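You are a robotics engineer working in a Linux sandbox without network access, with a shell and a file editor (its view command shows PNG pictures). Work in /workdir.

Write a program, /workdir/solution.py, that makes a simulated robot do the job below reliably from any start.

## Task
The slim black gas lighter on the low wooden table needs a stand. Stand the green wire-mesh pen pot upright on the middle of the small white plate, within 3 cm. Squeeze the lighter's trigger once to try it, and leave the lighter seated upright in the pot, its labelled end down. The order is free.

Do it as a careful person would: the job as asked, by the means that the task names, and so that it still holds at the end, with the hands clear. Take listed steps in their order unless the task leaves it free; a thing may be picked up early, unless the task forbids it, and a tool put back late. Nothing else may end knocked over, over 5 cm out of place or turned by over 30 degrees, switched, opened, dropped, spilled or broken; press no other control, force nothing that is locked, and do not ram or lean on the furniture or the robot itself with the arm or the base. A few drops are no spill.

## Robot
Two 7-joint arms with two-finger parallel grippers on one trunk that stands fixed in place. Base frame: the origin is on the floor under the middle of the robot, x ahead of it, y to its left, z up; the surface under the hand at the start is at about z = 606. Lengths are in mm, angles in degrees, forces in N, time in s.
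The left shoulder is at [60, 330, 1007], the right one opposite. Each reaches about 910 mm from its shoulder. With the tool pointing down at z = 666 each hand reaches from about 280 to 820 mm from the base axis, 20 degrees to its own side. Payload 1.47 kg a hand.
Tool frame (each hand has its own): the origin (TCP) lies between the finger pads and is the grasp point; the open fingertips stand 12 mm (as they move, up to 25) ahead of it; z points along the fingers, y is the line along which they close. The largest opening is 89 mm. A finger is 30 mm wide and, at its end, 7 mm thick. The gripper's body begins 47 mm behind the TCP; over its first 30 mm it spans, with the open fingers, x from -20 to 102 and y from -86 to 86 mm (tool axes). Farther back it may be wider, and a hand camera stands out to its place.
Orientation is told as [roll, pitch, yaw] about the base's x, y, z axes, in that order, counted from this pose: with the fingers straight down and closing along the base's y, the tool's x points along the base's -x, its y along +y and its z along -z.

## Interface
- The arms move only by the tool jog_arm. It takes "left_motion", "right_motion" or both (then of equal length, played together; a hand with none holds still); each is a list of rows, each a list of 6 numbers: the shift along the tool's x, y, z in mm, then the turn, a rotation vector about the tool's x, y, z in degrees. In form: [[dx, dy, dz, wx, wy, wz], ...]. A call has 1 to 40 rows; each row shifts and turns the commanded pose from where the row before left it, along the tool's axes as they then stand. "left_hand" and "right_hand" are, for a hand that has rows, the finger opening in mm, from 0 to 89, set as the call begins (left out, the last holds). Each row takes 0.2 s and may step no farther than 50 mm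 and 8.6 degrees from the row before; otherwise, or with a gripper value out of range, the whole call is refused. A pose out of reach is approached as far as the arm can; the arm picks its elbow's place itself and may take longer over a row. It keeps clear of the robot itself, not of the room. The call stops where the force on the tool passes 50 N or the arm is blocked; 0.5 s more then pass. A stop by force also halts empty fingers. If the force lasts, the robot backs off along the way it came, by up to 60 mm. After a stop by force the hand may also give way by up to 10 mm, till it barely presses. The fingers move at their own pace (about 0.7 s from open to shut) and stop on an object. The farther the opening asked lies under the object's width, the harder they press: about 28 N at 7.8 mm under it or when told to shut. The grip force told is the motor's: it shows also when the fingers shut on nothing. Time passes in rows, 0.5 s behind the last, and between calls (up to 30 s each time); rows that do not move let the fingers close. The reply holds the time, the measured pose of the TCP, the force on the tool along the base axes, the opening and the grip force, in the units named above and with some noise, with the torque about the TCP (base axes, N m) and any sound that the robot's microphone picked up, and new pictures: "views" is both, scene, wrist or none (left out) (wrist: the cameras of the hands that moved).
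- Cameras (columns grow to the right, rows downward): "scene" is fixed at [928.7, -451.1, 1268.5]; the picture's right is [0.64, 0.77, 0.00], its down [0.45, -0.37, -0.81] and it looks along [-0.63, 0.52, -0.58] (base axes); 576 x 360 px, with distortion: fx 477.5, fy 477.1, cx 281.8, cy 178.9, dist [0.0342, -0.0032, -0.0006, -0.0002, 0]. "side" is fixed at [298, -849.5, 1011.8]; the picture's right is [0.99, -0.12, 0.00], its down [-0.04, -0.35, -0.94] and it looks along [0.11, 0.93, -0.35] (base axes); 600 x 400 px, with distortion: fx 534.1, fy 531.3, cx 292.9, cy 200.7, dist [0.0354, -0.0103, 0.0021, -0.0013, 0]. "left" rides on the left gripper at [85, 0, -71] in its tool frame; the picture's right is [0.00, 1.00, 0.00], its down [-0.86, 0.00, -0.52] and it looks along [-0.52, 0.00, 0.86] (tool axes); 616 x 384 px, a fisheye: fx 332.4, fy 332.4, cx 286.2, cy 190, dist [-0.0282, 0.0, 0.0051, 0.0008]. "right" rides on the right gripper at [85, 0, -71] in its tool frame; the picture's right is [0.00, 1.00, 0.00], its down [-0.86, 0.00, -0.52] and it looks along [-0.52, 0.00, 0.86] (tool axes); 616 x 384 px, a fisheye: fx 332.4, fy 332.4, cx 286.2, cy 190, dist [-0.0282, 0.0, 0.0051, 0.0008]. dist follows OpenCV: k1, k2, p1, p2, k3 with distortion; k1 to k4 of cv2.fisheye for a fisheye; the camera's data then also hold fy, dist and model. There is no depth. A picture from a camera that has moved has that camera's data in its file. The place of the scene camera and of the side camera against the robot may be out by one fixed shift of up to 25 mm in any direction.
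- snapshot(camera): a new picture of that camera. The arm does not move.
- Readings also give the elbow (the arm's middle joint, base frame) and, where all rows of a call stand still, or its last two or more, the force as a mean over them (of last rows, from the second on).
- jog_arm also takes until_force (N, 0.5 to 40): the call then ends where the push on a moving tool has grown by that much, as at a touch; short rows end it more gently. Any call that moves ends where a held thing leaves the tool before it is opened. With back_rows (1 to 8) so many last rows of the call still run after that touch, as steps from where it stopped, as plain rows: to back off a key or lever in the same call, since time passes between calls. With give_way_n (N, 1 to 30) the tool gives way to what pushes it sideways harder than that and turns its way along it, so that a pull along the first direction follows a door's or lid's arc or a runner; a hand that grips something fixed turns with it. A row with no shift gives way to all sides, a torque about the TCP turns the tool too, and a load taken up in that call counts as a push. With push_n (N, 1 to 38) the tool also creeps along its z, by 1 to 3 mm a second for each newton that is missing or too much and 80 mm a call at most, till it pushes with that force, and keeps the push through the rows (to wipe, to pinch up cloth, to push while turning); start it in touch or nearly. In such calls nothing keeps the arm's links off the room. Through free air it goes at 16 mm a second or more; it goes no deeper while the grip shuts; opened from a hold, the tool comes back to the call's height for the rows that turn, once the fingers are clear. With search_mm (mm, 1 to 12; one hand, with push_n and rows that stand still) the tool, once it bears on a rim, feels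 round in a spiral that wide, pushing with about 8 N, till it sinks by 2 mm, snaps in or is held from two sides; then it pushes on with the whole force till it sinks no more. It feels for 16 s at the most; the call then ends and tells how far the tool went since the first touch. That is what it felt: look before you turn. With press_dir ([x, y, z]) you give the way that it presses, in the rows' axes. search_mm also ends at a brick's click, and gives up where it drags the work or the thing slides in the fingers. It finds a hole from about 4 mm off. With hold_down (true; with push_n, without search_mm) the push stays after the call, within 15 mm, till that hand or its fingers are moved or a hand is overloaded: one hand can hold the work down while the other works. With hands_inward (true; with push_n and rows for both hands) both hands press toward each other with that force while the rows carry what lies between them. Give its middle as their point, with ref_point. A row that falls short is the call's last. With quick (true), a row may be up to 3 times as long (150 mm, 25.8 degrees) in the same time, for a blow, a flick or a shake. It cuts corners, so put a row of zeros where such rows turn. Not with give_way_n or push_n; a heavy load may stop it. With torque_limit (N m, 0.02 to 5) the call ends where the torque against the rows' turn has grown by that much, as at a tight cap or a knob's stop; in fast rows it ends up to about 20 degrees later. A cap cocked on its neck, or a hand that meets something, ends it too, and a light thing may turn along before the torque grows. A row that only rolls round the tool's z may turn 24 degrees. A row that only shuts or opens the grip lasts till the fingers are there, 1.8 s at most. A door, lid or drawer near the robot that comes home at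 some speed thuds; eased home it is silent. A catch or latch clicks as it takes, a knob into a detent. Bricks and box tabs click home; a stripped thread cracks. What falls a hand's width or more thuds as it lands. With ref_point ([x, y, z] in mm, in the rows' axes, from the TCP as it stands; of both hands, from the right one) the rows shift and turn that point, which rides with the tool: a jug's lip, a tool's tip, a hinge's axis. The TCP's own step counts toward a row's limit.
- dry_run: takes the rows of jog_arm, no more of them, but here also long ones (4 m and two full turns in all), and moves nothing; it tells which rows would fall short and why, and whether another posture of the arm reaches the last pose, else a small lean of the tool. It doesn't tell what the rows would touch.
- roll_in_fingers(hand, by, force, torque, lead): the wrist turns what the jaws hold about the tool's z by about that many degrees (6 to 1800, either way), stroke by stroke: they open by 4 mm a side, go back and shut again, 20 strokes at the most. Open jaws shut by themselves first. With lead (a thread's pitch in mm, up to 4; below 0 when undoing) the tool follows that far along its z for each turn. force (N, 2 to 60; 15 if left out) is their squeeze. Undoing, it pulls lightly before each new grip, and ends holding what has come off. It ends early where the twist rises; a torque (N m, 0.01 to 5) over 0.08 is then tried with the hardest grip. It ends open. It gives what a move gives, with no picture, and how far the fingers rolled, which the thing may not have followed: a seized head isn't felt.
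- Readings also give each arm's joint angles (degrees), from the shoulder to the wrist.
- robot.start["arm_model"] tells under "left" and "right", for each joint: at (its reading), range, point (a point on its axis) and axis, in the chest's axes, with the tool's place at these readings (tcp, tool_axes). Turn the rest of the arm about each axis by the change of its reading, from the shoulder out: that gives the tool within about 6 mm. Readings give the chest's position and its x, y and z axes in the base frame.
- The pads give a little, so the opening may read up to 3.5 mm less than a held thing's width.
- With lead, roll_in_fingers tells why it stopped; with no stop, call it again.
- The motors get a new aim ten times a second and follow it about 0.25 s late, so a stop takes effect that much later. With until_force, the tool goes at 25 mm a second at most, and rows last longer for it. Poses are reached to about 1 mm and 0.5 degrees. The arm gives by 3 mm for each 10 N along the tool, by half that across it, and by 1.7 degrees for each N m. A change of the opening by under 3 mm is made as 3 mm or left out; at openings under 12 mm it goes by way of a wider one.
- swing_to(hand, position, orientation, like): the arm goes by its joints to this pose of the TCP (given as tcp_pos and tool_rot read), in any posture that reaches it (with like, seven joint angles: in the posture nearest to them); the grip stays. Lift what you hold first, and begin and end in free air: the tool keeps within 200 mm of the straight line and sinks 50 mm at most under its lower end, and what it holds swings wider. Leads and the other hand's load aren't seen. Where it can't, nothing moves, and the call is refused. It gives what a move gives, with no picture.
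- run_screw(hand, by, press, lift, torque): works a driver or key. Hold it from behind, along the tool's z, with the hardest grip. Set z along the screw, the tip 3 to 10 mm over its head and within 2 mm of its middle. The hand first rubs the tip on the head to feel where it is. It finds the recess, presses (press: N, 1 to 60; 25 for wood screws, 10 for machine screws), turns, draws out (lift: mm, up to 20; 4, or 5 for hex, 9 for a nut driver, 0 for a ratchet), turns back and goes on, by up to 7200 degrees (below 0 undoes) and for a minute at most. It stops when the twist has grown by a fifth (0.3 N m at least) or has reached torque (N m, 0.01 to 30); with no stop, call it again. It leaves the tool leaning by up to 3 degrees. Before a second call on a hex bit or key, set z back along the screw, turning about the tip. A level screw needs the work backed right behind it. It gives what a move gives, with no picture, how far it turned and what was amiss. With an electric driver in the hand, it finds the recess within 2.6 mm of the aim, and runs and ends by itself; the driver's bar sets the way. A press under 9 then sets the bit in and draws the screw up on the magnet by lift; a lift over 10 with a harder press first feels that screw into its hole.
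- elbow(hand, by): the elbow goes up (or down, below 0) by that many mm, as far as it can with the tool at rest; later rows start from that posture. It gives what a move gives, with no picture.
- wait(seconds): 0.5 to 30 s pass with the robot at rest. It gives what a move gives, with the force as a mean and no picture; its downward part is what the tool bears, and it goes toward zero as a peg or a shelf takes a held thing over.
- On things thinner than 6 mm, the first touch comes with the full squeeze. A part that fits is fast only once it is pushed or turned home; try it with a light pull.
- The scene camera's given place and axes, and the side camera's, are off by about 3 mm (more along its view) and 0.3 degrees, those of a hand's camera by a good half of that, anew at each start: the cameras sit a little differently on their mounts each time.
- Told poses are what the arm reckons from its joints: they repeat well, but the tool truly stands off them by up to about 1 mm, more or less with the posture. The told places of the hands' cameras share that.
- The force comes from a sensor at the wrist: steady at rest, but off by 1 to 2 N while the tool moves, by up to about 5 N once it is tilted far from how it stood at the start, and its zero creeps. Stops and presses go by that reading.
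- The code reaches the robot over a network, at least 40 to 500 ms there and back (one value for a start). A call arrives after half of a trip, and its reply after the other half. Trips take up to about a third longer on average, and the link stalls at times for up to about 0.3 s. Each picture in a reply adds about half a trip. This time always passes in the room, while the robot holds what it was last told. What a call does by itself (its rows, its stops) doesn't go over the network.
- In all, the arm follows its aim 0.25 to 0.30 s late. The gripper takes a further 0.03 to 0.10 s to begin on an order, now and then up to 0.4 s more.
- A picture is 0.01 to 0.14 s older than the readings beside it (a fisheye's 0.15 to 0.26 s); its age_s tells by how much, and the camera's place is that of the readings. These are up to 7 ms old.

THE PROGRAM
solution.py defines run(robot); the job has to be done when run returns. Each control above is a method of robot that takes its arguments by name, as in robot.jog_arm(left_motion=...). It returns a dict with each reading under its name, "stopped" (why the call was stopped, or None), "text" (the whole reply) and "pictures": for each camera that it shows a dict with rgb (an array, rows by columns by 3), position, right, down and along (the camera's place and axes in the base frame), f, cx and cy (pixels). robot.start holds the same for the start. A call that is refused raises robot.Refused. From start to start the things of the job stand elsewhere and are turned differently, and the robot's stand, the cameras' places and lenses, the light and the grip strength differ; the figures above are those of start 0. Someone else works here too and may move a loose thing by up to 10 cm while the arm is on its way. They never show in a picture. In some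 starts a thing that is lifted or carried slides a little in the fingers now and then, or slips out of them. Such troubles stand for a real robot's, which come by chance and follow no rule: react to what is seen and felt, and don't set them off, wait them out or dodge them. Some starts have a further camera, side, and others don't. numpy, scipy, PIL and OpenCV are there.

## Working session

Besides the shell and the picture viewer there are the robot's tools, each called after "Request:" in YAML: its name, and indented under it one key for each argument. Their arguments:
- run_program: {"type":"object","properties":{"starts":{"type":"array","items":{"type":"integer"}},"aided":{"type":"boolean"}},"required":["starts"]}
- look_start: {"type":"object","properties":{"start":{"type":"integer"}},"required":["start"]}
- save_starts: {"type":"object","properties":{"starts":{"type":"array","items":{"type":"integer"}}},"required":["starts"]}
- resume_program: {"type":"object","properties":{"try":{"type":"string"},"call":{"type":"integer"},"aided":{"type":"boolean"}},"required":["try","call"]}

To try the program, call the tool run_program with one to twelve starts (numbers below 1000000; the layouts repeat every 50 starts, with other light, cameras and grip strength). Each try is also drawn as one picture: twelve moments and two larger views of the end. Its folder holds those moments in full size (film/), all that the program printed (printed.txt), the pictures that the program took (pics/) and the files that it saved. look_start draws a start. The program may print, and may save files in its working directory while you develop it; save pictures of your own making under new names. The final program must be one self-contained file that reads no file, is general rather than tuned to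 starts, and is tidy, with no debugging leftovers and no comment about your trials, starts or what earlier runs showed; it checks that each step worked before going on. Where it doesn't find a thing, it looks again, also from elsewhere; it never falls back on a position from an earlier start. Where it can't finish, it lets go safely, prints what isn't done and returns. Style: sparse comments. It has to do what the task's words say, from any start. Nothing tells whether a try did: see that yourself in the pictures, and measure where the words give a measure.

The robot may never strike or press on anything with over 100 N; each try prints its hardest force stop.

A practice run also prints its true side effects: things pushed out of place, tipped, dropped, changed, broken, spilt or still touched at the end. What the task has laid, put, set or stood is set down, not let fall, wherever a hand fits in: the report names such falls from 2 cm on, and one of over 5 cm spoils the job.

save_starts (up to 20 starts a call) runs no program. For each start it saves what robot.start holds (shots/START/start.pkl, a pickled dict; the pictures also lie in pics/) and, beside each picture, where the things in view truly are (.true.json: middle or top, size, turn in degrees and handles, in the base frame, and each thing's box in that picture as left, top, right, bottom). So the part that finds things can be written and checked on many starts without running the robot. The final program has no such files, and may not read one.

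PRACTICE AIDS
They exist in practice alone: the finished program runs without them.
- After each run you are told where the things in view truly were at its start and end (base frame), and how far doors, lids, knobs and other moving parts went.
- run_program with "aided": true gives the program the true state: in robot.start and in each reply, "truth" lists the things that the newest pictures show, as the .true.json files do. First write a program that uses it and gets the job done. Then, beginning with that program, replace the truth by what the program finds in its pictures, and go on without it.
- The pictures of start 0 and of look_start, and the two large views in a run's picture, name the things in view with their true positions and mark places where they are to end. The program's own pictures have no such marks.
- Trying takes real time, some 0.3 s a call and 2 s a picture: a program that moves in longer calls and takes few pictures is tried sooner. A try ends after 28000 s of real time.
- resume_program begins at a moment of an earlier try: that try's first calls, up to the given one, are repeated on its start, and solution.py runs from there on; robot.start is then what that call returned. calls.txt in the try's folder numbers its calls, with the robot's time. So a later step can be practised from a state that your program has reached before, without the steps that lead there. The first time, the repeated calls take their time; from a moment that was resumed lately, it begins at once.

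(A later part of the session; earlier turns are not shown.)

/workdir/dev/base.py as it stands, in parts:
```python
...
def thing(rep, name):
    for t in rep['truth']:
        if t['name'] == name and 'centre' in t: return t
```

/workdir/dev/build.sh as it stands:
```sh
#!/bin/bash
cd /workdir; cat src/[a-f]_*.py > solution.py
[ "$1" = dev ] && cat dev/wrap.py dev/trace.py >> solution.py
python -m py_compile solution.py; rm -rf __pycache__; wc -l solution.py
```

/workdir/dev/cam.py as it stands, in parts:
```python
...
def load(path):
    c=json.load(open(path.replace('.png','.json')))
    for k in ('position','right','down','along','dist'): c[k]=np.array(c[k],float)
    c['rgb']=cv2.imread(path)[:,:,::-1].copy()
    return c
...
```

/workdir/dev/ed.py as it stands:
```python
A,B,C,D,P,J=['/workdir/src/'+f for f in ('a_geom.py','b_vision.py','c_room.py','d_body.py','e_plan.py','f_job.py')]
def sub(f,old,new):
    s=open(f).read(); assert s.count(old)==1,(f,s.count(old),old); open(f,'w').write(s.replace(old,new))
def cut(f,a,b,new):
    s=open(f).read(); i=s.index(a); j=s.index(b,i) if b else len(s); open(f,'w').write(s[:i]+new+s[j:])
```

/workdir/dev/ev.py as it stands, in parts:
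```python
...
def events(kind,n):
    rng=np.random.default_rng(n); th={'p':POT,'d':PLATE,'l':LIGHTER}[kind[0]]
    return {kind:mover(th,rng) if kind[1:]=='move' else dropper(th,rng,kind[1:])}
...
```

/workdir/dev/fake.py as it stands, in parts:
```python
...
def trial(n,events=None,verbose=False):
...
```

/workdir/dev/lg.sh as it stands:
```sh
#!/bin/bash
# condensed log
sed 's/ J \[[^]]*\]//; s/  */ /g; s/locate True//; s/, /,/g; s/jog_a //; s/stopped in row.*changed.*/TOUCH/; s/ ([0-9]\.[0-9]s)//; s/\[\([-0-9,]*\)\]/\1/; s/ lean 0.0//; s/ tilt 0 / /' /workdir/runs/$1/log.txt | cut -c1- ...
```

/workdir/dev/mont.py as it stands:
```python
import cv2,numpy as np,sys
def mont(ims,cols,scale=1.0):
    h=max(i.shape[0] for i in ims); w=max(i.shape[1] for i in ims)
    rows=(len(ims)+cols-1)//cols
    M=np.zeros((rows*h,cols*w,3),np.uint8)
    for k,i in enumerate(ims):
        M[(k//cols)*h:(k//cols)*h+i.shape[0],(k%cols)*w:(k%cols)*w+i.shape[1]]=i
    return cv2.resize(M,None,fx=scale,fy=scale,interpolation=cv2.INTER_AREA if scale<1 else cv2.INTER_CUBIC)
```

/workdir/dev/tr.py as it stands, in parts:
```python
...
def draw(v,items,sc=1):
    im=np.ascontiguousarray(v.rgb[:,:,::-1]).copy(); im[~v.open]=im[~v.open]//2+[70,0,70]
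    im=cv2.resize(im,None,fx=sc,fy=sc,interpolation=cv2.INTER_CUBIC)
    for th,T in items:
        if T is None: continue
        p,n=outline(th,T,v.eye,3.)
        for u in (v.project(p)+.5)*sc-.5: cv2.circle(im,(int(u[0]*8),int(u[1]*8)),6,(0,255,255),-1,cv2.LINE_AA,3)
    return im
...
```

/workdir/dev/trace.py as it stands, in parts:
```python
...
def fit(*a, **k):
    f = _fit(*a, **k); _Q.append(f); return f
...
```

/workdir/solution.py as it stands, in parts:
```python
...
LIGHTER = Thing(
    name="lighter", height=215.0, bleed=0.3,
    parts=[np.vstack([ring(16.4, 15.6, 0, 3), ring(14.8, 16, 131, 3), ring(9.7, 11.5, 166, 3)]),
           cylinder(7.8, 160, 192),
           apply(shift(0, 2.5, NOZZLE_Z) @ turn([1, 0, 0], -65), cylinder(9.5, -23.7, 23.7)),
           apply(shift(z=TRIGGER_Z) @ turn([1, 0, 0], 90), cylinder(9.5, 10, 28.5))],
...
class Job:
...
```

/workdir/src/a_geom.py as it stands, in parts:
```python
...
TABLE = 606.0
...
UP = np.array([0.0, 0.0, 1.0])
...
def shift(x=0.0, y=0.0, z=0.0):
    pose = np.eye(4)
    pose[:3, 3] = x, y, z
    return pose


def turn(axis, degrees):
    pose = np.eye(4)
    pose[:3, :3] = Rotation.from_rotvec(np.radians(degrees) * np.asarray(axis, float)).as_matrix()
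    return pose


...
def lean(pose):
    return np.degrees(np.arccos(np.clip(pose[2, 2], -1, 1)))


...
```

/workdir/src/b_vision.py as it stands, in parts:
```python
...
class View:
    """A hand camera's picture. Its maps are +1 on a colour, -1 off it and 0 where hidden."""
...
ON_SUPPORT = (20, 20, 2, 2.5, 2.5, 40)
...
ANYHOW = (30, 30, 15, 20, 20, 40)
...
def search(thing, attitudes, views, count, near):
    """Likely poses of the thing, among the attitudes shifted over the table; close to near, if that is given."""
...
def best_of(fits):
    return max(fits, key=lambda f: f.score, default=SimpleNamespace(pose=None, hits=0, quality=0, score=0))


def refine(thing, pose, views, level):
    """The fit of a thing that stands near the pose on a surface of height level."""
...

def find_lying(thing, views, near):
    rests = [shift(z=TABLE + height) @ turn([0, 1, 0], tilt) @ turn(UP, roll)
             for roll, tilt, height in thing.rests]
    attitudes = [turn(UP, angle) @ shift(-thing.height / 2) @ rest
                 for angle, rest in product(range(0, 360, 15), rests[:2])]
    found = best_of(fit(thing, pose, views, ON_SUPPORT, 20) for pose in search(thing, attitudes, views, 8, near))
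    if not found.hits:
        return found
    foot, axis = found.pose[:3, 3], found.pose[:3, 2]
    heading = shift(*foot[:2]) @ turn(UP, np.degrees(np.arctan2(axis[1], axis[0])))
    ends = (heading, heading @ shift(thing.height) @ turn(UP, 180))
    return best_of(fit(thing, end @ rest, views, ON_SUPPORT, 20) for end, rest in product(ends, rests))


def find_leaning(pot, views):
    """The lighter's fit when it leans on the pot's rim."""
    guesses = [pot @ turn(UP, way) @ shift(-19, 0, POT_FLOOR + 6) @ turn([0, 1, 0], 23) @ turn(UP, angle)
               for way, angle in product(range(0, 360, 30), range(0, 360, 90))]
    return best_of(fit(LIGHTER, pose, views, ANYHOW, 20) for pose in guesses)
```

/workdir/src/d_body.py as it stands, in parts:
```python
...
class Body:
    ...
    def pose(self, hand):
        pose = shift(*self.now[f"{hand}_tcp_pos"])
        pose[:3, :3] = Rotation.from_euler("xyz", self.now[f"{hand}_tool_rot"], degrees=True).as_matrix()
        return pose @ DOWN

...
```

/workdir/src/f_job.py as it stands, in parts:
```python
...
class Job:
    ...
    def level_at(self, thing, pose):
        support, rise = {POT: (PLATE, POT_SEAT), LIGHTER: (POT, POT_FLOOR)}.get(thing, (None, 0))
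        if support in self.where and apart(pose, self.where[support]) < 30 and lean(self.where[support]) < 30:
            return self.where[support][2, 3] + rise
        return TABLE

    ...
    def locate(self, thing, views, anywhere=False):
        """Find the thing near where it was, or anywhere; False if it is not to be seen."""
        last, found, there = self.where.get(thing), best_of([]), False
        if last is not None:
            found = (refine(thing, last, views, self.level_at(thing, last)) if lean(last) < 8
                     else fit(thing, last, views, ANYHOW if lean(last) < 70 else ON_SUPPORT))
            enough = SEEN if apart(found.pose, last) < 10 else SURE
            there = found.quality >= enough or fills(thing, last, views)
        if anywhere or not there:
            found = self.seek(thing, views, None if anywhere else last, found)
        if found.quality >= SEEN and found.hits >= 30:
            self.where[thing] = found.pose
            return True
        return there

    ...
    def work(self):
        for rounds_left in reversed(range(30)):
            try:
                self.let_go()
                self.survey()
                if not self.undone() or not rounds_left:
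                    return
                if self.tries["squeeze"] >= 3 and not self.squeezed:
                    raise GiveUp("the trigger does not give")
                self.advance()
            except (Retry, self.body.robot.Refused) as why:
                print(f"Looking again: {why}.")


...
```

```bash
cd /workdir; cat dev/dbg2.py; cat > dev/t23.py <<'E'
import sys
args=sys.argv[1:]
exec(open('dev/ev.py').read().rsplit("if __name__",1)[0])
from mont import *
exec("def draw"+open('dev/tr.py').read().split("def draw")[1].split("if __name__")[0])
class Stop(Exception): pass
oldv=View.__init__
def vi(s,p,*a): oldv(s,p,*a); s.rgb=p['rgb']
View.__init__=vi
old=Job.locate; ims=[]; keep=[]
def loc(s,th,views,anywhere=False):
    r=old(s,th,views,anywhere)
    if th is LIGHTER and lean(s.where[th])>60:
        T=s.body.robot.P[th]; print('true',T[:3,3].round(),T[:3,2].round(2),T[:3,1].round(2),'fit',s.where[th][:3,3].round(),s.where[th][:3,2].round(2),s.where[th][:3,1].round(2),file=sys.stderr)
        f=fit(th,T,views,ON_SUPPORT); print(f.quality,f.hits,file=sys.stderr)
        ims.extend(draw(v,[(th,s.where[th])]) for v in views[:2])
        if len(ims)>=4: raise Stop
    return r
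Job.locate=loc
try: trial(int(args[1]),events(args[0],int(args[1])))
except Stop: pass
cv2.imwrite('v/a.png',mont(ims,2,1))
E
python dev/t23.py llie 62
```

```text
import sys; sys.path.insert(0,'dev')
exec(open('dev/fake.py').read().split("if __name__")[0])
import time as _time
class SPY: log=[]
exec(open('dev/trace.py').read())
_F=Fake.__init__
def _init(s,*a): global FK; FK=s; _F(s,*a)
Fake.__init__=_init
def _truth(th):
    P=FK.P[th]; return dict(centre=apply(P,np.array([[0,2 if th is LIGHTER else 0,th.height/2]]))[0],tilt=round(lean(P)),yaw=yaw(P))
if __name__=='__main__':
  for n in map(int,sys.argv[1:]): trial(n,verbose=True)true [583. -17. 623.] [-0.24  0.97  0.  ] [0.97 0.24 0.  ] fit [547. 134. 621.] [ 0.2  -0.98  0.06] [ 0.01 -0.06 -1.  ]
0.9234209707525406 235.47234754189785
true [583. -17. 623.] [-0.24  0.97  0.  ] [0.97 0.24 0.  ] fit [551. 115. 621.] [ 0.23 -0.97  0.05] [ 0.   -0.05 -1.  ]
0.9145943020103362 190.23561481814994
```

View /workdir/v/a.png

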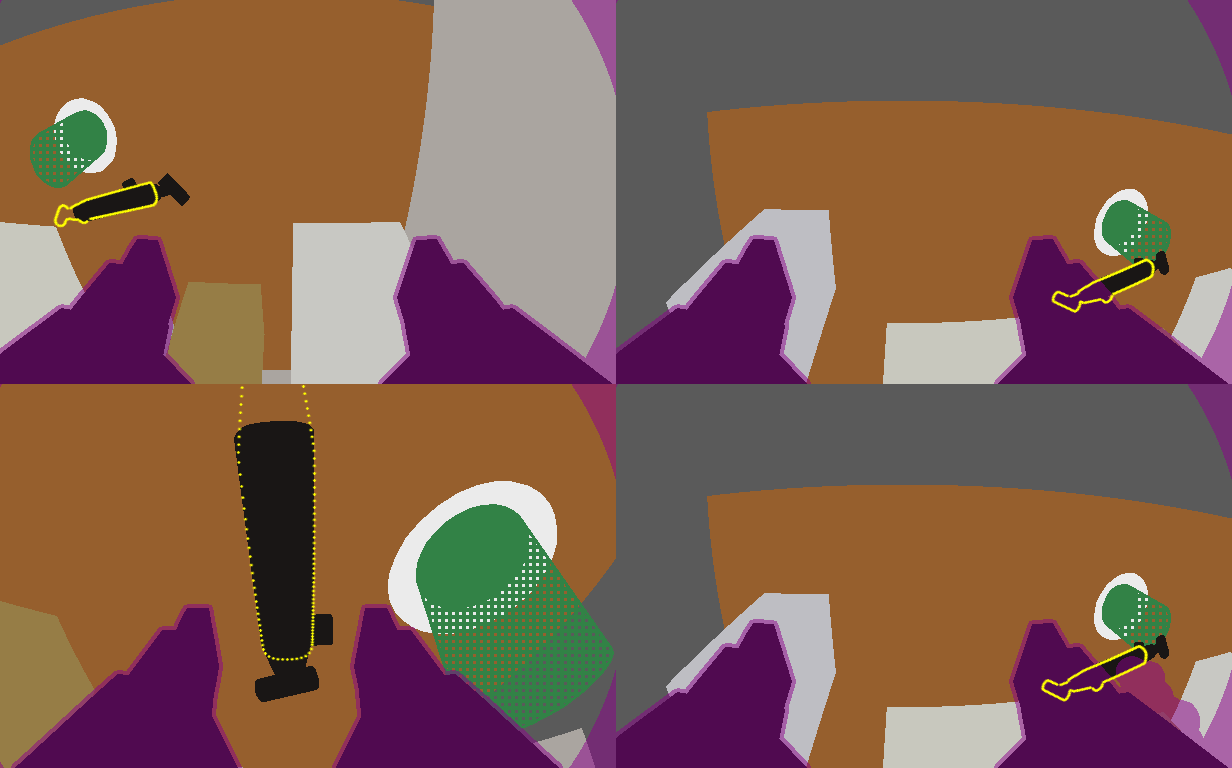

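```bash
cd /workdir; python - <<'E'
exec(open('dev/ed.py').read())
cut(B,"def find_lying(","def find_leaning(",'''def rests(thing):
    return [shift(z=TABLE + height) @ turn([0, 1, 0], tilt) @ turn(UP, roll) for roll, tilt, height in thing.rests]


def refine_lying(thing, pose, views):
    """The fit of a thing that lies along the pose, either way round and any side up."""
    kept = fit(thing, pose, views, ON_SUPPORT)
    foot, axis = kept.pose[:3, 3], kept.pose[:3, 2]
    heading = shift(*foot[:2]) @ turn(UP, np.degrees(np.arctan2(axis[1], axis[0])))
    ends = (heading, heading @ shift(thing.height) @ turn(UP, 180))
    guesses = [end @ shift(slide) @ rest for end, slide, rest in product(ends, (0, -45, 45), rests(thing))]
    turned = best_of(fit(thing, guess, views, ON_SUPPORT, 20) for guess in guesses)
    return turned if turned.score > 1.06 * kept.score else kept


def find_lying(thing, views, near):
    attitudes = [turn(UP, angle) @ shift(-thing.height / 2) @ rest
                 for angle, rest in product(range(0, 360, 15), rests(thing)[:2])]
    found = best_of(fit(thing, pose, views, ON_SUPPORT, 20) for pose in search(thing, attitudes, views, 8, near))
    return refine_lying(thing, found.pose, views) if found.hits else found


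''')
sub(J,"""            found = (refine(thing, last, views, self.level_at(thing, last)) if lean(last) < 8
                     else fit(thing, last, views, ANYHOW if lean(last) < 70 else ON_SUPPORT))
""","""            if lean(last) < 8:
                found = refine(thing, last, views, self.level_at(thing, last))
            else:
                found = fit(thing, last, views, ANYHOW) if lean(last) < 70 else refine_lying(thing, last, views)
""")
E
(timeout 560 python dev/ev.py llie 62 50 51 52 53 54 56 > /tmp/a.txt & timeout 560 python dev/ev.py llie 55 57 58 59 60 61 63 > /tmp/b.txt; wait); cat /tmp/a.txt /tmp/b.txt | sed 's/Looking again: //g; s/the lighter has slipped out of the fingers/slip/; s/the lighter is not where it was/moved/g' | cut -c1-260
```

```text
62 pR0/1 lL15/18 lL45/5 lR15/2 lR52/4 | err 0 1 clicks 1 t188 cpu31 jm10  llie slip. OK 
50 pR15/4 lL30/9 lL15/56 lL0/1 lL62/3 | err 0 1 clicks 1 t268 cpu68 jm0 lJ7@196 bin 13@0/b4 beaker 8@0/b17 wall 9@0/b22 sack -3@160/b14 kettle 20@178/b34 llie slip. no way is free. no way is free. OK 
51 pR15/8 lL15/4 lL2/15 lL0/2 lL62/3 | err 0 1 clicks 1 t180 cpu30 jm12  llie slip. OK 
52 pR0/1 lL30/4 lL15/5 lL15/2 lL52/3 | err 1 1 clicks 1 t189 cpu33 jm6  llie slip. OK 
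53 pL0/1 lL60/26 lL2/104 lL30/3 lL44/8 | err 0 1 clicks 1 t257 cpu90 jm9  bin 15@59/b1 sack -20@149/b14 kettle 10@168/b34 llie slip. no way is free. no way is free. no way is free. no way is free. OK 
54 pR0/3 lL0/1 lR30/3 lL15/1 lL52/3 | err 0 1 clicks 1 t182 cpu33 jm13  llie slip. OK 
56 pR0/3 lL0/3 lL30/3 lL0/2 lL52/3 | err 0 0 clicks 1 t182 cpu30 jm10  llie slip. OK 
55 pR15/3 lL30/10 lL15/5 lL0/2 lL52/3 | err 1 1 clicks 1 t188 cpu29 jm11  llie slip. OK 
57 pL0/1 lL30/6 lL30/29 lL0/1 lL52/3 | err 0 1 clicks 1 t201 cpu32 jm9  bin 3@111/b5 wall 9@110/b22 llie slip. OK 
58 pR0/4 lL15/2 lL30/4 lL0/2 lL62/3 | err 0 1 clicks 1 t194 cpu32 jm10  llie slip. OK 
59 pL0/1 lL0/2 lL30/3 lL15/2 lL52/3 | err 0 2 clicks 1 t192 cpu33 jm13  llie slip. OK 
60 pR15/4 lL30/16 lR30/6 lL30/3 lL52/3 | err 1 2 clicks 1 t194 cpu34 jm10  bin 15@76/b0 wall 12@0/b23 llie slip. OK 
61 pR0/1 lL15/2 lL45/12 lL0/1 lL52/3 | err 1 1 clicks 1 t182 cpu33 jm11  wall -1@0/b23 llie slip. OK 
63 pL0/1 lL0/3 lR44/12 lL0/2 lL52/3 | err 0 0 clicks 1 t190 cpu38 jm11  wall 19@0/b23 arm 0@None llie slip. OK 
```

```bash
cd /workdir; grep -c -E "lighter at .* lean (8|9)[0-9]" runs/*/log.txt | grep -v ":0"; ls dev; grep -E "lighter at .* lean (8|9)[0-9]" runs/*/log.txt | cut -c1-150 | head -30
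```

```text
runs/016_start126/log.txt:34
runs/016_start66/log.txt:6
base.py
build.sh
cam.py
dbg.py
dbg2.py
dbg3.py
e1.py
e2.py
e3.py
e4.py
e5.py
ed.py
ev.py
f1.py
fake.py
hdr.py
hook.py
inhand.py
kin.py
lay.py
lg.sh
mont.py
ov.py
pv.py
pv2.py
scan.py
shape.py
shape2.py
summ.py
t1.py
t10.py
t11.py
t12.py
t13.py
t14.py
t15.py
t16.py
t17.py
t18.py
t19.py
t2.py
t20.py
t21.py
t22.py
t23.py
t3.py
t4.py
t5.py
t6.py
t7.py
t8.py
t9.py
tr.py
trace.py
tv.py
wrap.py
runs/016_start126/log.txt:  locate True lighter at [373, 37, 623] lean 87.6 | err [-0.3, -1.9, -5.0] tilt 87 dyaw 0 q0.55 h291 n86 (14.9s)
runs/016_start126/log.txt:  locate True lighter at [373, 37, 622] lean 86.7 | err [-0.2, -1.7, -5.9] tilt 87 dyaw 1 q0.50 h332 n79 (24.1s)
runs/016_start126/log.txt:  locate True lighter at [370, 39, 631] lean 89.9 | err [-2.8, -0.3, 2.8] tilt 87 dyaw 7 q0.51 h115 n79 (3.9s)
runs/016_start126/log.txt:  locate False lighter at [370, 39, 631] lean 89.9 | err [-2.8, -0.3, 2.8] tilt 87 dyaw 7 best q0.35 n79 (3.7s)
runs/016_start126/log.txt:  locate True lighter at [368, 46, 629] lean 88.4 | err [-4.5, 7.1, 0.7] tilt 87 dyaw 1 q0.38 h72 n77 (3.7s)
runs/016_start126/log.txt:  locate True lighter at [370, 36, 631] lean 88.2 | err [-2.7, -2.8, 3.4] tilt 87 dyaw 6 q0.54 h83 n77 (3.2s)
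runs/016_start126/log.txt:  locate True lighter at [372, 42, 629] lean 88.3 | err [-0.8, 2.5, 0.6] tilt 87 dyaw 3 q0.39 h72 n78 (3.6s)
runs/016_start126/log.txt:  locate True lighter at [370, 36, 632] lean 89.5 | err [-2.5, -2.6, 4.3] tilt 87 dyaw 11 q0.61 h80 n1 (0.0s)
runs/016_start126/log.txt:  locate True lighter at [367, 37, 630] lean 97.5 | err [-6.1, -2.0, 2.2] tilt 87 dyaw -10 q0.50 h71 n1 (0.0s)
runs/016_start126/log.txt:  locate True lighter at [364, 49, 633] lean 90.8 | err [-8.9, 10.1, 4.6] tilt 87 dyaw -1 q0.41 h78 n77 (3.9s)
runs/016_start126/log.txt:  locate True lighter at [373, 39, 632] lean 85.1 | err [-0.1, 0.3, 3.7] tilt 87 dyaw 2 q0.62 h70 n1 (0.0s)
runs/016_start126/log.txt:  locate True lighter at [367, 47, 627] lean 87.4 | err [-5.5, 7.6, -1.1] tilt 87 dyaw -0 q0.40 h75 n78 (3.8s)
runs/016_start126/log.txt:  locate True lighter at [372, 37, 631] lean 84.8 | err [-1.2, -1.7, 2.8] tilt 87 dyaw -0 q0.53 h79 n78 (3.9s)
runs/016_start126/log.txt:  locate True lighter at [369, 46, 627] lean 87.2 | err [-4.3, 7.3, -1.3] tilt 87 dyaw -1 q0.41 h76 n78 (3.8s)
runs/016_start126/log.txt:  locate False lighter at [369, 46, 627] lean 87.2 | err [-4.3, 7.3, -1.3] tilt 87 dyaw -1 best q0.46 n78 (3.3s)
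runs/016_start126/log.txt:  locate True lighter at [368, 48, 627] lean 87.7 | err [-5.3, 8.7, -1.1] tilt 87 dyaw -2 q0.42 h78 n77 (3.4s)
runs/016_start126/log.txt:  locate False lighter at [368, 48, 627] lean 87.7 | err [-5.3, 8.7, -1.1] tilt 87 dyaw -2 best q0.26 n79 (3.8s)
runs/016_start126/log.txt:  locate True lighter at [367, 47, 628] lean 88.2 | err [-5.7, 8.3, -0.5] tilt 87 dyaw -2 q0.42 h80 n77 (3.7s)
runs/016_start126/log.txt:  locate True lighter at [432, 84, 631] lean 84.7 | err [58.9, 44.7, 3.0] tilt 87 dyaw 177 q0.52 h70 n77 (3.2s)
runs/016_start126/log.txt:  locate False lighter at [432, 84, 631] lean 84.7 | err [58.9, 44.7, 3.0] tilt 87 dyaw 177 best q0.38 n79 (3.6s)
runs/016_start126/log.txt:  locate False lighter at [432, 84, 631] lean 84.7 | err [58.9, 44.7, 3.0] tilt 87 dyaw 177 best q0.46 n79 (6.2s)
runs/016_start126/log.txt:  locate True lighter at [374, 38, 625] lean 87.0 | err [0.7, -0.9, -3.2] tilt 87 dyaw 0 q0.53 h281 n79 (13.9s)
runs/016_start126/log.txt:  locate True lighter at [373, 37, 623] lean 86.7 | err [0.1, -2.0, -5.3] tilt 87 dyaw 0 q0.57 h427 n14 (1.5s)
runs/016_start126/log.txt:  locate True lighter at [374, 39, 626] lean 86.3 | err [1.2, -0.1, -2.0] tilt 87 dyaw 2 q0.67 h202 n14 (0.5s)
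runs/016_start126/log.txt:  locate True lighter at [374, 39, 626] lean 86.7 | err [1.4, 0.3, -1.6] tilt 87 dyaw 0 q0.67 h396 n14 (1.1s)
runs/016_start126/log.txt:  locate True lighter at [374, 40, 626] lean 86.7 | err [1.3, 0.5, -2.0] tilt 87 dyaw 1 q0.61 h479 n14 (1.5s)
runs/016_start126/log.txt:  locate True lighter at [372, 37, 632] lean 86.6 | err [-1.2, -2.3, 3.7] tilt 87 dyaw 9 q0.61 h138 n1 (0.0s)
runs/016_start126/log.txt:  locate True lighter at [371, 38, 631] lean 87.3 | err [-1.6, -1.2, 2.5] tilt 87 dyaw -0 q0.51 h126 n1 (0.0s)
runs/016_start126/log.txt:  locate True lighter at [371, 36, 632] lean 86.5 | err [-1.6, -2.6, 4.2] tilt 87 dyaw 4 q0.62 h144 n1 (0.0s)
runs/016_start126/log.txt:  locate True lighter at [372, 37, 631] lean 86.7 | err [-1.0, -2.0, 3.0] tilt 87 dyaw 13 q0.53 h131 n1 (0.0s)
```

```bash
cd /workdir; cat dev/hook.py; cat dev/trace.py; ls runs | tr '\n' ' '; grep -v "^ " runs/016_start126/log.txt | cut -c1-120 | uniq -c; grep -v "^ " runs/016_start66/log.txt | cut -c1-120 | uniq -c
```

```text
_todo = {'rim', 'topple', 'lean'}
_rng = np.random.default_rng()
_lower, _carry = Job.lower, Job.carry
def _hlower(self, goal):
    th, body, hand = self.load.thing, self.body, self.hand
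    a = _rng.uniform(0, 6.28); d = np.array([np.cos(a), np.sin(a), 0])
    if th is POT and 'rim' in _todo:
        _todo.remove('rim'); print('HOOK rim')
        body.jog(hand, [shift(*(d * 30)) @ body.pose(hand)], 10)
        body.jog(hand, [shift(z=-45) @ body.pose(hand)], 3, until_force=2)
        body.grip(hand, 30); self.load = None; raise Retry('hook')
    if th is LIGHTER and 'lean' in _todo and apart(goal, self.where[POT]) < 20:
        _todo.remove('lean'); print('HOOK lean')
        body.jog(hand, [shift(z=10) @ goal @ np.linalg.inv(self.load.held)], 10)
        c = goal[:3, 3] + [0, 0, 55]
        body.jog(hand, [shift(*c) @ turn(np.cross(UP, d), 16) @ shift(*-c) @ body.pose(hand)], 6)
        body.grip(hand, 45); self.load = None; raise Retry('hook')
    return _lower(self, goal)
def _hcarry(self, support):
    th, body, hand = self.load.thing, self.body, self.hand
    if th is LIGHTER and 'topple' in _todo:
        _todo.remove('topple'); print('HOOK topple')
        goal = _carry(self, None); best = None
        for a in _rng.uniform(0, 6.28, 6):
            d = np.array([np.cos(a), np.sin(a), 0]); sp = self.space(th, np.array([shift(*(d * k)) @ goal for k in (100, 160, 215)])).min()
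            if goal[0, 3] + d[0] * 215 > 320 and (best is None or min(sp, 45) > best[0]): best = (min(sp, 45), d)
        c = goal[:3, 3] + [0, 0, 20]
        body.jog(hand, [shift(*c, ) @ shift(z=-12) @ turn(np.cross(UP, best[1]), 20) @ shift(*-c) @ body.pose(hand)], 8)
        body.grip(hand, 70); self.opening = 70; self.load = None; raise Retry('hook')
    return _carry(self, support)
Job.lower, Job.carry = _hlower, _hcarry

_NAMES = {'pot': 'pen pot', 'plate': 'small plate', 'lighter': 'gas lighter'}
def _truth(thing):
    for _, _, rep in SPY.log[::-1][:3]:
        for t in (rep.get('truth') or []) if isinstance(rep, dict) else []:
            if t['name'] == _NAMES[thing.name] and 'centre' in t: return t
def _desc(thing, pose):
    if pose is None: return 'none'
    c = apply(pose, np.array([[0, 2 if thing is LIGHTER else 0, thing.height / 2]]))[0]; t = _truth(thing)
    s = '%s at %s lean %.1f' % (thing.name, np.round(c).astype(int).tolist(), lean(pose))
    if t: s += ' | err %s tilt %s' % (np.round(c - t['centre'], 1).tolist(), t['tilt']) + (' dyaw %.0f' % ((yaw(pose) - t['yaw'] + 180) % 360 - 180) if thing is LIGHTER else '')
    return s
_Q = []
_fit = fit
def fit(*a, **k):
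    f = _fit(*a, **k); _Q.append(f); return f
def _qual(pose):
    return [' q%.2f h%.0f n%d' % (f.quality, f.hits, len(_Q)) for f in _Q if f.pose is pose] or [' best q%.2f n%d' % (max(f.quality for f in _Q), len(_Q))]
def _wrap(cls, name, after):
    old = getattr(cls, name)
    def new(self, *a, **k):
        t0 = _time.process_time(); r = old(self, *a, **k); print(' ', name, after(self, r, *a), '(%.1fs)' % (_time.process_time() - t0)); return r
    setattr(cls, name, new)
def _loc(s, r, th, v, *a):
    o = '%s %s%s' % (r, _desc(th, s.where.get(th)), _qual(s.where.get(th))[0]); _Q.clear(); return o
def _see(s, r, v):
    th = s.load.thing; o = '%s%d %s best q%.2f n%d slid %s' % (r, len(v), _desc(th, s.where[th]), max(f.quality for f in _Q), len(_Q), np.round(gap(np.eye(4), s.load.held @ s.load.grasp.pose), 1)); _Q.clear(); return o
_wrap(Job, 'locate', _loc); _wrap(Job, 'fit_load', _see)
_wrap(Job, 'plan_pick', lambda s, r, th, g, sup: '%s->%s ' % (th.name, sup and sup.name) + ('%s cost %.1f tilt %.0f' % (r.hand, r.cost, 180 - lean(r.high)) if r else 'NONE'))
003_start29 003_start4 004_start2 005_start2 006_start2 007_start54 007_start60 007_start69 007_start74 007_start77 007_start78 008_start60 009_start52 010_start2 010_start53 010_start64 011_start10 011_start18 011_start2 011_start24 011_start27 011_start28 012_start55 012_start66 016_start126 016_start66 017_start103 017_start110 017_start112 017_start74 017_start77 017_start78 018_start30 018_start31 018_start32 018_start33 018_start34 019_start128 019_start82 019_start83 020_start35 020_start36 020_start37 020_start38 020_start39 021_start124 021_start162 021_start88 021_start89       1 Looking again: the pot is not where it was.
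      1 HOOK rim
      1 Looking again: hook.
      1 HOOK topple
      1 Looking again: hook.
      1 Looking again: the lighter is not to be seen under the hand.
      4 Looking again: the lighter is not where it was.
      2 Looking again: the lighter is not to be seen under the hand.
      1 Looking again: the lighter is not where it was.
      1 The left arm finds no way aside.
      1 Looking again: no way is free.
      1 Looking again: there is no way to carry the lighter.
      1 Letting go here: there is no way to carry the lighter.
      1 HOOK lean
      1 Looking again: hook.
      1 Looking again: the lighter is not to be seen under the hand.
      1 The job is done.
      1 cpu 245 s, 366 calls
      1 The right arm finds no way aside.
      1 Looking again: the pot has slipped out of the fingers.
      1 The right arm finds no way aside.
      1 HOOK rim
      1 Looking again: hook.
      2 The right arm finds no way aside.
      1 HOOK topple
      1 Looking again: hook.
      1 The right arm finds no way aside.
      1 Looking again: the lighter is not where it was.
      1 The right arm finds no way aside.
      1 Looking again: the lighter is not where it was.
      2 The right arm finds no way aside.
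      1 HOOK lean
      1 Looking again: hook.
      3 The right arm finds no way aside.
      1 The job is done.
      1 cpu 53 s, 216 calls
```

```bash
cd /workdir; dev/build.sh dev; sed "s/_todo = {'rim', 'topple', 'lean'}/_todo = {'topple', 'lean'}/" dev/hook.py >> solution.py; python -m py_compile solution.py && rm -rf __pycache__
```

```text
1356 solution.py
```

Request:
run_program:
  starts: [126,162]
  aided: true

```text
start 126: the program ran to its end; ended at 459 s after 233 calls; force stops 0; side effects: none; picture: runs/022_start126/film.png
truly, at the start (base frame, mm): pen pot middle [315.0, -90.0, 655.0], turned 160.0 degrees; small plate middle [561.0, -64.0, 616.0], turned 136.0 degrees; gas lighter middle [475.0, 169.0, 714.0], turned 118.0 degrees; gas lighter trigger middle [498.0, 181.0, 731.0], slid to -0.0 (shut 0.0, open 2.0); pen pot top [315.0, -90.0, 610.0], turned 160.0 degrees; rice cooker stop key middle [704.0, -229.0, 768.0], slid to -0.0 (shut 0.0, open 2.0); rice cooker menu key middle [663.0, -290.0, 756.0], slid to -0.0 (shut 0.0, open 2.0); rice cooker cook key middle [704.0, -351.0, 768.0], slid to -0.0 (shut 0.0, open 2.0); rice cooker lid release button middle [784.0, -290.0, 790.0], slid to -0.0 (shut 0.0, open 2.0); kettle lid middle [850.0, -35.0, 797.0], turned 0.0 degrees; rice cooker middle [815.0, -290.0, 693.0], turned -90.0 degrees; rice cooker lid middle [863.0, -290.0, 766.0], turned to 1.1 degrees (shut 0.0, open 85.0); steel kettle middle [869.0, -40.0, 723.0], turned 165.0 degrees; water pitcher lid middle [450.0, -550.0, 832.0], turned to -0.0 degrees (shut 0.0, open 100.0); water pitcher middle [477.0, -550.0, 719.0], turned 0.0 degrees
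truly, at the end (base frame, mm): pen pot middle [561.0, -64.0, 663.0], turned 158.0 degrees; small plate middle [561.0, -64.0, 616.0], turned 136.0 degrees; gas lighter middle [552.0, -51.0, 724.0], turned 44.0 degrees; gas lighter trigger middle [568.0, -68.0, 745.0], slid to -0.0 (shut 0.0, open 2.0); pen pot top [564.0, -68.0, 619.0], turned 158.0 degrees; water pitcher lid middle [450.0, -550.0, 832.0], turned to -0.0 degrees (shut 0.0, open 100.0); water pitcher middle [477.0, -550.0, 719.0], turned 0.0 degrees; rice cooker menu key middle [663.0, -290.0, 756.0], slid to -0.0 (shut 0.0, open 2.0); rice cooker cook key middle [704.0, -351.0, 768.0], slid to -0.0 (shut 0.0, open 2.0); large measuring beaker middle [672.0, 390.0, 1108.0], turned 0.0 degrees; rice cooker stop key middle [704.0, -229.0, 768.0], slid to -0.0 (shut 0.0, open 2.0); rice cooker lid release button middle [784.0, -290.0, 790.0], slid to -0.0 (shut 0.0, open 2.0)
truly, parts that move: gas lighter trigger slides from 0 (shut) to 2 (open) mm: -0 at the start, -0 to 1.8 on the way, -0 at the end; rice cooker stop key slides from 0 (shut) to 2 (open) mm: -0 at the start, -0 to -0 on the way, -0 at the end; rice cooker menu key slides from 0 (shut) to 2 (open) mm: -0 at the start, -0 to -0 on the way, -0 at the end; rice cooker cook key slides from 0 (shut) to 2 (open) mm: -0 at the start, -0 to -0 on the way, -0 at the end; rice cooker lid release button slides from 0 (shut) to 2 (open) mm: -0 at the start, -0 to -0 on the way, -0 at the end; rice cooker lid turns from 0 (shut) to 85 (open) degrees: 1.1 at the start, 1.1 to 1.1 on the way, 1.1 at the end; water pitcher lid turns from 0 (shut) to 100 (open) degrees: -0 at the start, -0 to -0 on the way, -0 at the end
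Looking again: the lighter has slid in the fingers.
HOOK lean
Looking again: hook.
The job is done.
cpu 79 s, 234 calls

start 162: the program ran to its end; ended at 311 s after 163 calls; force stops 0; side effects: none; picture: runs/022_start162/film.png
truly, at the start (base frame, mm): pen pot middle [473.0, -232.0, 655.0], turned 128.0 degrees; small plate middle [449.0, 31.0, 616.0], turned -156.0 degrees; gas lighter middle [684.0, -33.0, 714.0], turned 150.0 degrees; gas lighter trigger middle [697.0, -11.0, 731.0], slid to -0.0 (shut 0.0, open 2.0); pen pot top [473.0, -232.0, 610.0], turned 128.0 degrees; water pitcher lid middle [450.0, -500.0, 832.0], turned to -0.0 degrees (shut 0.0, open 100.0); paper rice sack middle [818.0, 225.0, 815.0], turned -12.0 degrees; water pitcher middle [477.0, -500.0, 719.0], turned 0.0 degrees; kettle lid middle [850.0, 15.0, 797.0], turned 0.0 degrees; microwave cord middle [591.0, -750.0, 782.0]; brown rice bag middle [715.0, 438.0, 719.0], turned 0.0 degrees; steel kettle middle [869.0, 10.0, 723.0], turned 165.0 degrees; rice storage bin middle [808.0, 438.0, 798.0], turned 0.0 degrees; rice cooker stop key middle [704.0, -179.0, 768.0], slid to -0.0 (shut 0.0, open 2.0); rice bin lid middle [808.0, 438.0, 999.0], turned 0.0 degrees; large measuring beaker middle [672.0, 440.0, 1108.0], turned 0.0 degrees
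truly, at the end (base frame, mm): pen pot middle [449.0, 31.0, 664.0], turned 126.0 degrees; small plate middle [449.0, 31.0, 616.0], turned -156.0 degrees; gas lighter middle [450.0, 32.0, 726.0], turned -83.0 degrees; gas lighter trigger middle [424.0, 29.0, 743.0], slid to -0.0 (shut 0.0, open 2.0); pen pot top [450.0, 31.0, 619.0], turned 126.0 degrees; water pitcher lid middle [450.0, -500.0, 832.0], turned to -0.0 degrees (shut 0.0, open 100.0); rice cooker menu key middle [663.0, -240.0, 756.0], slid to -0.0 (shut 0.0, open 2.0); water pitcher middle [477.0, -500.0, 719.0], turned 0.0 degrees; rice cooker cook key middle [704.0, -301.0, 768.0], slid to -0.0 (shut 0.0, open 2.0); rice cooker stop key middle [704.0, -179.0, 768.0], slid to -0.0 (shut 0.0, open 2.0); large measuring beaker middle [672.0, 440.0, 1108.0], turned 0.0 degrees; rice cooker lid release button middle [784.0, -240.0, 790.0], slid to -0.0 (shut 0.0, open 2.0)
truly, parts that move: gas lighter trigger slides from 0 (shut) to 2 (open) mm: -0 at the start, -0 to 1.8 on the way, -0 at the end; water pitcher lid turns from 0 (shut) to 100 (open) degrees: -0 at the start, -0 to -0 on the way, -0 at the end; rice cooker stop key slides from 0 (shut) to 2 (open) mm: -0 at the start, -0 to -0 on the way, -0 at the end; rice cooker menu key slides from 0 (shut) to 2 (open) mm: -0 at the start, -0 to -0 on the way, -0 at the end; rice cooker cook key slides from 0 (shut) to 2 (open) mm: -0 at the start, -0 to -0 on the way, -0 at the end; rice cooker lid release button slides from 0 (shut) to 2 (open) mm: -0 at the start, -0 to -0 on the way, -0 at the end; rice cooker lid turns from 0 (shut) to 85 (open) degrees: 1.1 at the start, 1.1 to 1.1 on the way, 1.1 at the end
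Looking again: the lighter is not where it was.
HOOK lean
Looking again: hook.
The job is done.
cpu 41 s, 164 calls
```

```bash
cd /workdir; dev/lg.sh 022_start126 140 | grep -n "" | sed -n '1,400p' | awk '/HOOK lean/{f=1} f' | cut -c1-150
```

```text
187:HOOK lean
188: #168 t334 r 557,-64,826 w 21.6 F [-0.4,0.1,-1.3]
189: #169 t338 r 539,-27,820 w 21.6 F [0.2,0.1,-1.7]
190: #170 t340 r 539,-27,820 w 45.2 F [0.2,0.3,-0.3]
191:Looking again: hook.
192: #171 t341 r 539,-27,820 w 52.0 F [0.1,0.0,-0.4]
193: #172 t343 r 532,-12,878 w 52.0 F [0.0,0.5,-0.7]
194: #173 t344 r 532,-13,921 w 52.0 F [0.0,0.5,-0.5]
195: #174 t346 r 532,-13,921 w 88.9 F [0.1,0.3,-0.6]
196: #175 t351 swing r 400,-340,965 w 88.9 F [-0.2,0.5,0.0]
197:  plate at 559,-64,616 | err [-2.0,-0.4,0.0] q0.90 h136 n1
198:  pot at 561,-64,663 lean 1.1 | err [-0.3,0.4,-1.0] tilt 2 q0.67 h110 n1
199: locate False lighter at 557,-64,852 lean 0.6 | err [16.3,-16.8,128.8] tilt 23 dyaw 16 best q0.50 n101
200: #178 t358 swing l 390,190,966 w 88.9 F [0.2,0.3,0.0]
201: #179 t359 swing r 390,-189,965 w 88.9 F [-0.3,0.2,0.2]
202:  plate at 560,-65,616 | err [-0.9,-1.3,0.0] q0.80 h159 n7
203:  pot at 561,-66,663 lean 1.4 | err [0.2,-1.6,-0.6] tilt 2 q0.66 h152 n6
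204:  lighter at 541,-49,722 lean 23.0 | err [-0.3,-2.3,-1.2] tilt 23 dyaw 2 q0.69 h92 n103
205: #182 t369 swing l 540,150,965 w 88.9 F [0.0,0.5,0.1]
206: #183 t375 swing r 540,-150,965 w 88.9 F [-0.5,0.1,0.6]
207:  plate at 559,-66,616 | err [-1.5,-2.0,0.0] q0.80 h304 n7
208:  pot at 561,-66,663 lean 1.4 | err [-0.2,-2.3,-0.8] tilt 2 q0.69 h291 n6
209:  lighter at 541,-50,723 lean 23.1 | err [0.3,-2.7,-0.4] tilt 23 dyaw 1 q0.67 h153 n14
210: #186 t379 swing l 399,320,965 w 88.9 F [0.3,-0.1,0.0]
211: #187 t385 swing r 400,-320,965 w 88.9 F [-0.4,0.4,0.4]
212:  plate at 560,-66,616 | err [-1.3,-1.6,0.1] q0.86 h457 n7
213:  pot at 561,-66,664 lean 1.4 | err [-0.2,-1.8,-0.3] tilt 2 q0.68 h452 n7
214:  lighter at 542,-50,721 lean 24.1 | err [0.9,-3.3,-1.5] tilt 23 dyaw 1 q0.74 h233 n14
215: #190 t389 swing l 330,340,965 w 88.9 F [0.3,0.1,-0.2]
216: #191 t390 swing r 399,-340,965 w 88.9 F [-0.3,0.0,0.4]
217: plan_pick lighter->pot right cost 1.6 tilt 9
218: #192 t394 swing r 511,-16,920 w 88.9 F [0.1,-0.1,-0.2]
219: #193 t395 r 511,-16,920 w 52.0 F [0.0,-0.2,0.0]
220: #194 t398 r 511,-16,862 w 52.0 F [0.0,0.3,0.0]
221:  lighter at 538,-41,722 lean 20.6 | err [-2.7,5.7,-1.5] tilt 23 dyaw -0 q0.51 h82 n1
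222: #197 t401 r 511,-15,866 w 52.0 F [0.3,0.3,0.0]
223:  lighter at 537,-39,721 lean 18.6 | err [-4.0,7.7,-2.3] tilt 23 dyaw 0 q0.50 h81 n1
224: #200 t405 r 516,-20,805 w 52.0 F [0.3,0.2,0.0]
225: #201 t406 r 516,-20,805 w 21.6 F [0.2,0.2,0.0]
226: #202 t410 r 560,-65,831 w 21.6 F [-0.1,0.1,-1.3]
227: fit_load True2 lighter at 568,-75,750 lean 3.6 | err [2.4,-1.8,9.2] tilt 5 dyaw 1 best q0.70 n19 slid [11.9 3.4]
228: #205 t412 swing l 510,160,966 w 88.9 F [0.2,0.5,-0.3]
229: #207 t414 swing l 330,340,965 w 88.9 F [0.1,0.4,0.2]
230: fit_load True3 lighter at 569,-76,750 lean 3.4 | err [3.0,-4.0,8.7] tilt 5 dyaw 1 best q0.75 n19 slid [12.8 3.1]
231: #208 t416 r 553,-58,823 w 21.6 F [-0.5,-0.3,-0.7]
232: fit_load False2 lighter at 561,-65,741 lean 0.2 | err [3.5,-3.8,8.1] tilt 2 dyaw 2 best q0.72 n19 slid [12.7 3.6]
233: #211 t419 r 553,-58,816 w 21.6 F [-0.2,0.0,0.9] TOUCH
234: #212 t421 r 553,-58,816 w 21.6 F [-0.5,0.0,1.3] TOUCH
235: #213 t422 r 553,-58,816 w 52.0 F [-0.3,-0.2,0.4]
236: #214 t424 r 565,-72,874 w 52.0 F [-0.5,-0.1,0.3]
237: #215 t426 r 565,-72,920 w 52.0 F [-0.4,-0.2,0.3]
238: #216 t427 r 565,-72,920 w 88.9 F [-0.3,-0.3,0.4]
239: #217 t430 swing r 400,-340,965 w 88.9 F [0.2,0.4,0.3]
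240:  plate at 560,-65,616 | err [-0.9,-0.8,0.0] q0.91 h124 n1
241:  pot at 561,-66,663 lean 4.4 | err [-0.4,-1.6,0.3] tilt 7 q0.64 h138 n1
242:  lighter at 551,-51,725 lean 4.6 | err [-1.1,-0.5,0.9] tilt 7 dyaw -1 q0.61 h97 n8
243: #220 t434 swing r 516,-90,920 w 88.9 F [0.2,-0.5,-0.9]
244: #221 t435 r 516,-90,920 w 74.9 F [0.3,-0.5,-0.9]
245: #222 t442 r 515,-89,787 w 74.9 F [0.6,-0.3,-1.1]
246:  lighter at 551,-53,725 lean 7.2 | err [-1.1,-2.1,1.1] tilt 7 dyaw -0 q0.68 h115 n8
247:  lighter at 551,-53,724 lean 7.3 | err [-0.9,-2.2,0.5] tilt 7 dyaw 1 q0.70 h219 n8
248: #225 t446 r 552,-59,751 w 74.9 F [0.3,-0.2,-1.4]
249: #226 t448 r 552,-59,751 w 45.5 F [0.0,0.2,-0.3] heard: click
250: #227 t449 r 552,-58,751 w 74.9 F [0.4,-0.5,-1.0]
251: #228 t451 r 516,-88,789 w 74.9 F [0.6,0.1,-1.0]
252: #229 t453 r 516,-89,920 w 74.9 F [0.3,0.0,-1.1]
253: #230 t455 r 516,-89,920 w 88.9 F [0.4,-0.5,-1.3]
254: #231 t458 swing r 400,-340,965 w 88.9 F [-0.3,-0.2,0.1]
255:  plate at 560,-65,616 | err [-1.0,-1.3,-0.0] q0.91 h123 n1
256:  pot at 561,-66,663 lean 4.2 | err [-0.4,-2.0,-0.0] tilt 7 q0.64 h138 n1
257:  lighter at 551,-53,724 lean 4.7 | err [-1.1,-1.7,0.1] tilt 7 dyaw -0 q0.62 h99 n8
258:The job is done.
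259:cpu 79 s,234 calls
```

View /workdir/runs/022_start126/film.png

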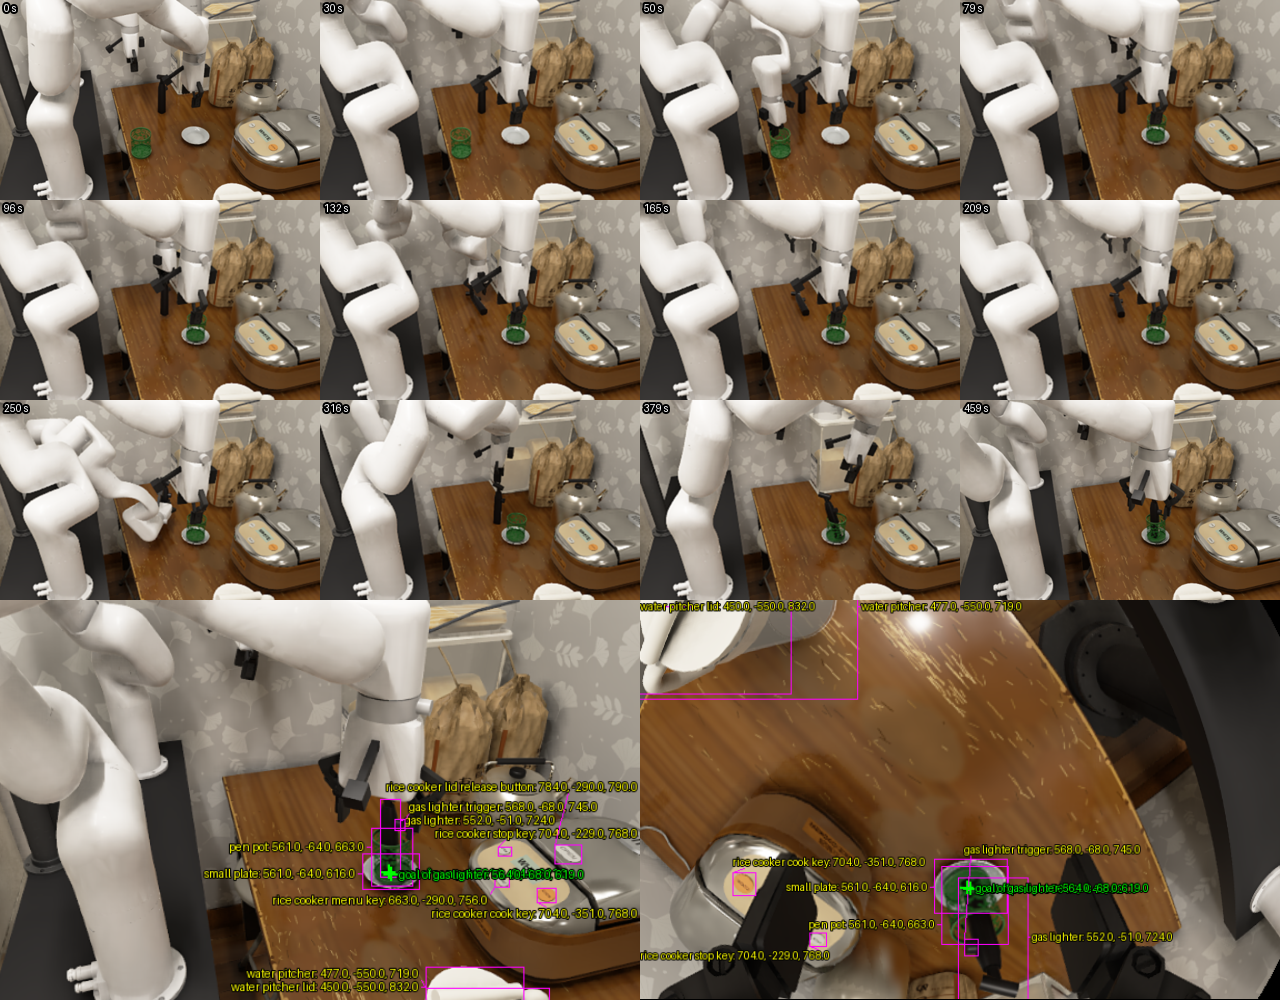

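```bash
cd /workdir; python - <<'E'
import re,glob,collections,numpy as np
S=collections.defaultdict(list)
for f in sorted(glob.glob('runs/0*/log.txt')):
    if int(f[5:8])<16: continue
    for l in open(f):
        m=re.search(r'locate True (pot|lighter) at \[(-?\d+), (-?\d+), (\d+)\] lean ([\d.]+) \| err \S+ \S+ \S+ tilt (\d+)',l)
        if m and ((m[1]=='pot' and 660<int(m[4])<670) or (m[1]=='lighter' and 720<int(m[4])<732)) and int(m[6])<12:
            S[m[1],int(m[6])].append((float(m[5]),f[5:-8]))
for k in sorted(S):
    v=np.array([a for a,_ in S[k]]); print(k,len(v),'est median %.1f p95 %.1f max %.1f'%(np.median(v),np.percentile(v,95),v.max()),max(S[k])[1])
E
python - <<'E'
import pickle
L=pickle.load(open('/workdir/runs/022_start126/log.pkl','rb'))
last=None
for i,(n,kw,r) in enumerate(L):
    if i>160 and isinstance(r,dict) and r.get('truth'):
        t={x['name']:x for x in r['truth']}
        s=[(k[:7],t[k].get('centre'),t[k].get('tilt')) for k in ('pen pot','gas lighter') if k in t]
        if s!=last: print(i,s)
        last=s
E
```

```text
('lighter', 0) 30 est median 0.9 p95 3.0 max 3.1 018_start33
('lighter', 1) 73 est median 0.8 p95 3.5 max 4.6 018_start30
('lighter', 2) 10 est median 0.9 p95 3.1 max 3.1 018_start32
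('lighter', 3) 4 est median 3.0 p95 4.1 max 4.1 017_start110
('lighter', 4) 4 est median 3.8 p95 4.0 max 4.0 019_start128
('lighter', 6) 4 est median 5.1 p95 5.8 max 5.8 016_start66
('lighter', 7) 7 est median 4.7 p95 7.3 max 7.3 022_start126
('pot', 0) 52 est median 0.6 p95 1.5 max 2.6 018_start31
('pot', 1) 111 est median 0.8 p95 1.8 max 3.2 017_start78
('pot', 2) 19 est median 1.4 p95 2.6 max 2.8 017_start103
('pot', 3) 5 est median 2.4 p95 2.8 max 2.8 017_start110
('pot', 4) 5 est median 3.5 p95 3.8 max 3.8 019_start128
('pot', 6) 2 est median 4.2 p95 4.6 max 4.6 016_start66
('pot', 7) 11 est median 5.1 p95 6.2 max 6.3 016_start66
161 [('pen pot', None, None), ('gas lig', [524.0, 52.0, 733.0], 0)]
164 [('pen pot', None, None), ('gas lig', [560.0, -64.0, 849.0], 1)]
167 [('pen pot', None, None), ('gas lig', [560.0, -65.0, 853.0], 1)]
168 [('pen pot', None, None), ('gas lig', [560.0, -64.0, 733.0], 1)]
169 [('pen pot', None, None), ('gas lig', [552.0, -50.0, 731.0], 16)]
170 [('pen pot', None, None), ('gas lig', [541.0, -47.0, 723.0], 23)]
201 [('pen pot', None, None), ('gas lig', [542.0, -47.0, 723.0], 23)]
202 [('pen pot', None, None), ('gas lig', [566.0, -73.0, 741.0], 5)]
207 [('pen pot', None, None), ('gas lig', [566.0, -72.0, 741.0], 5)]
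208 [('pen pot', None, None), ('gas lig', [557.0, -61.0, 733.0], 2)]
211 [('pen pot', None, None), ('gas lig', [557.0, -60.0, 727.0], 2)]
212 [('pen pot', None, None), ('gas lig', [557.0, -61.0, 727.0], 2)]
213 [('pen pot', None, None), ('gas lig', [552.0, -51.0, 724.0], 7)]
226 [('pen pot', None, None), ('gas lig', [554.0, -52.0, 725.0], 6)]
227 [('pen pot', None, None), ('gas lig', [552.0, -51.0, 724.0], 7)]
```

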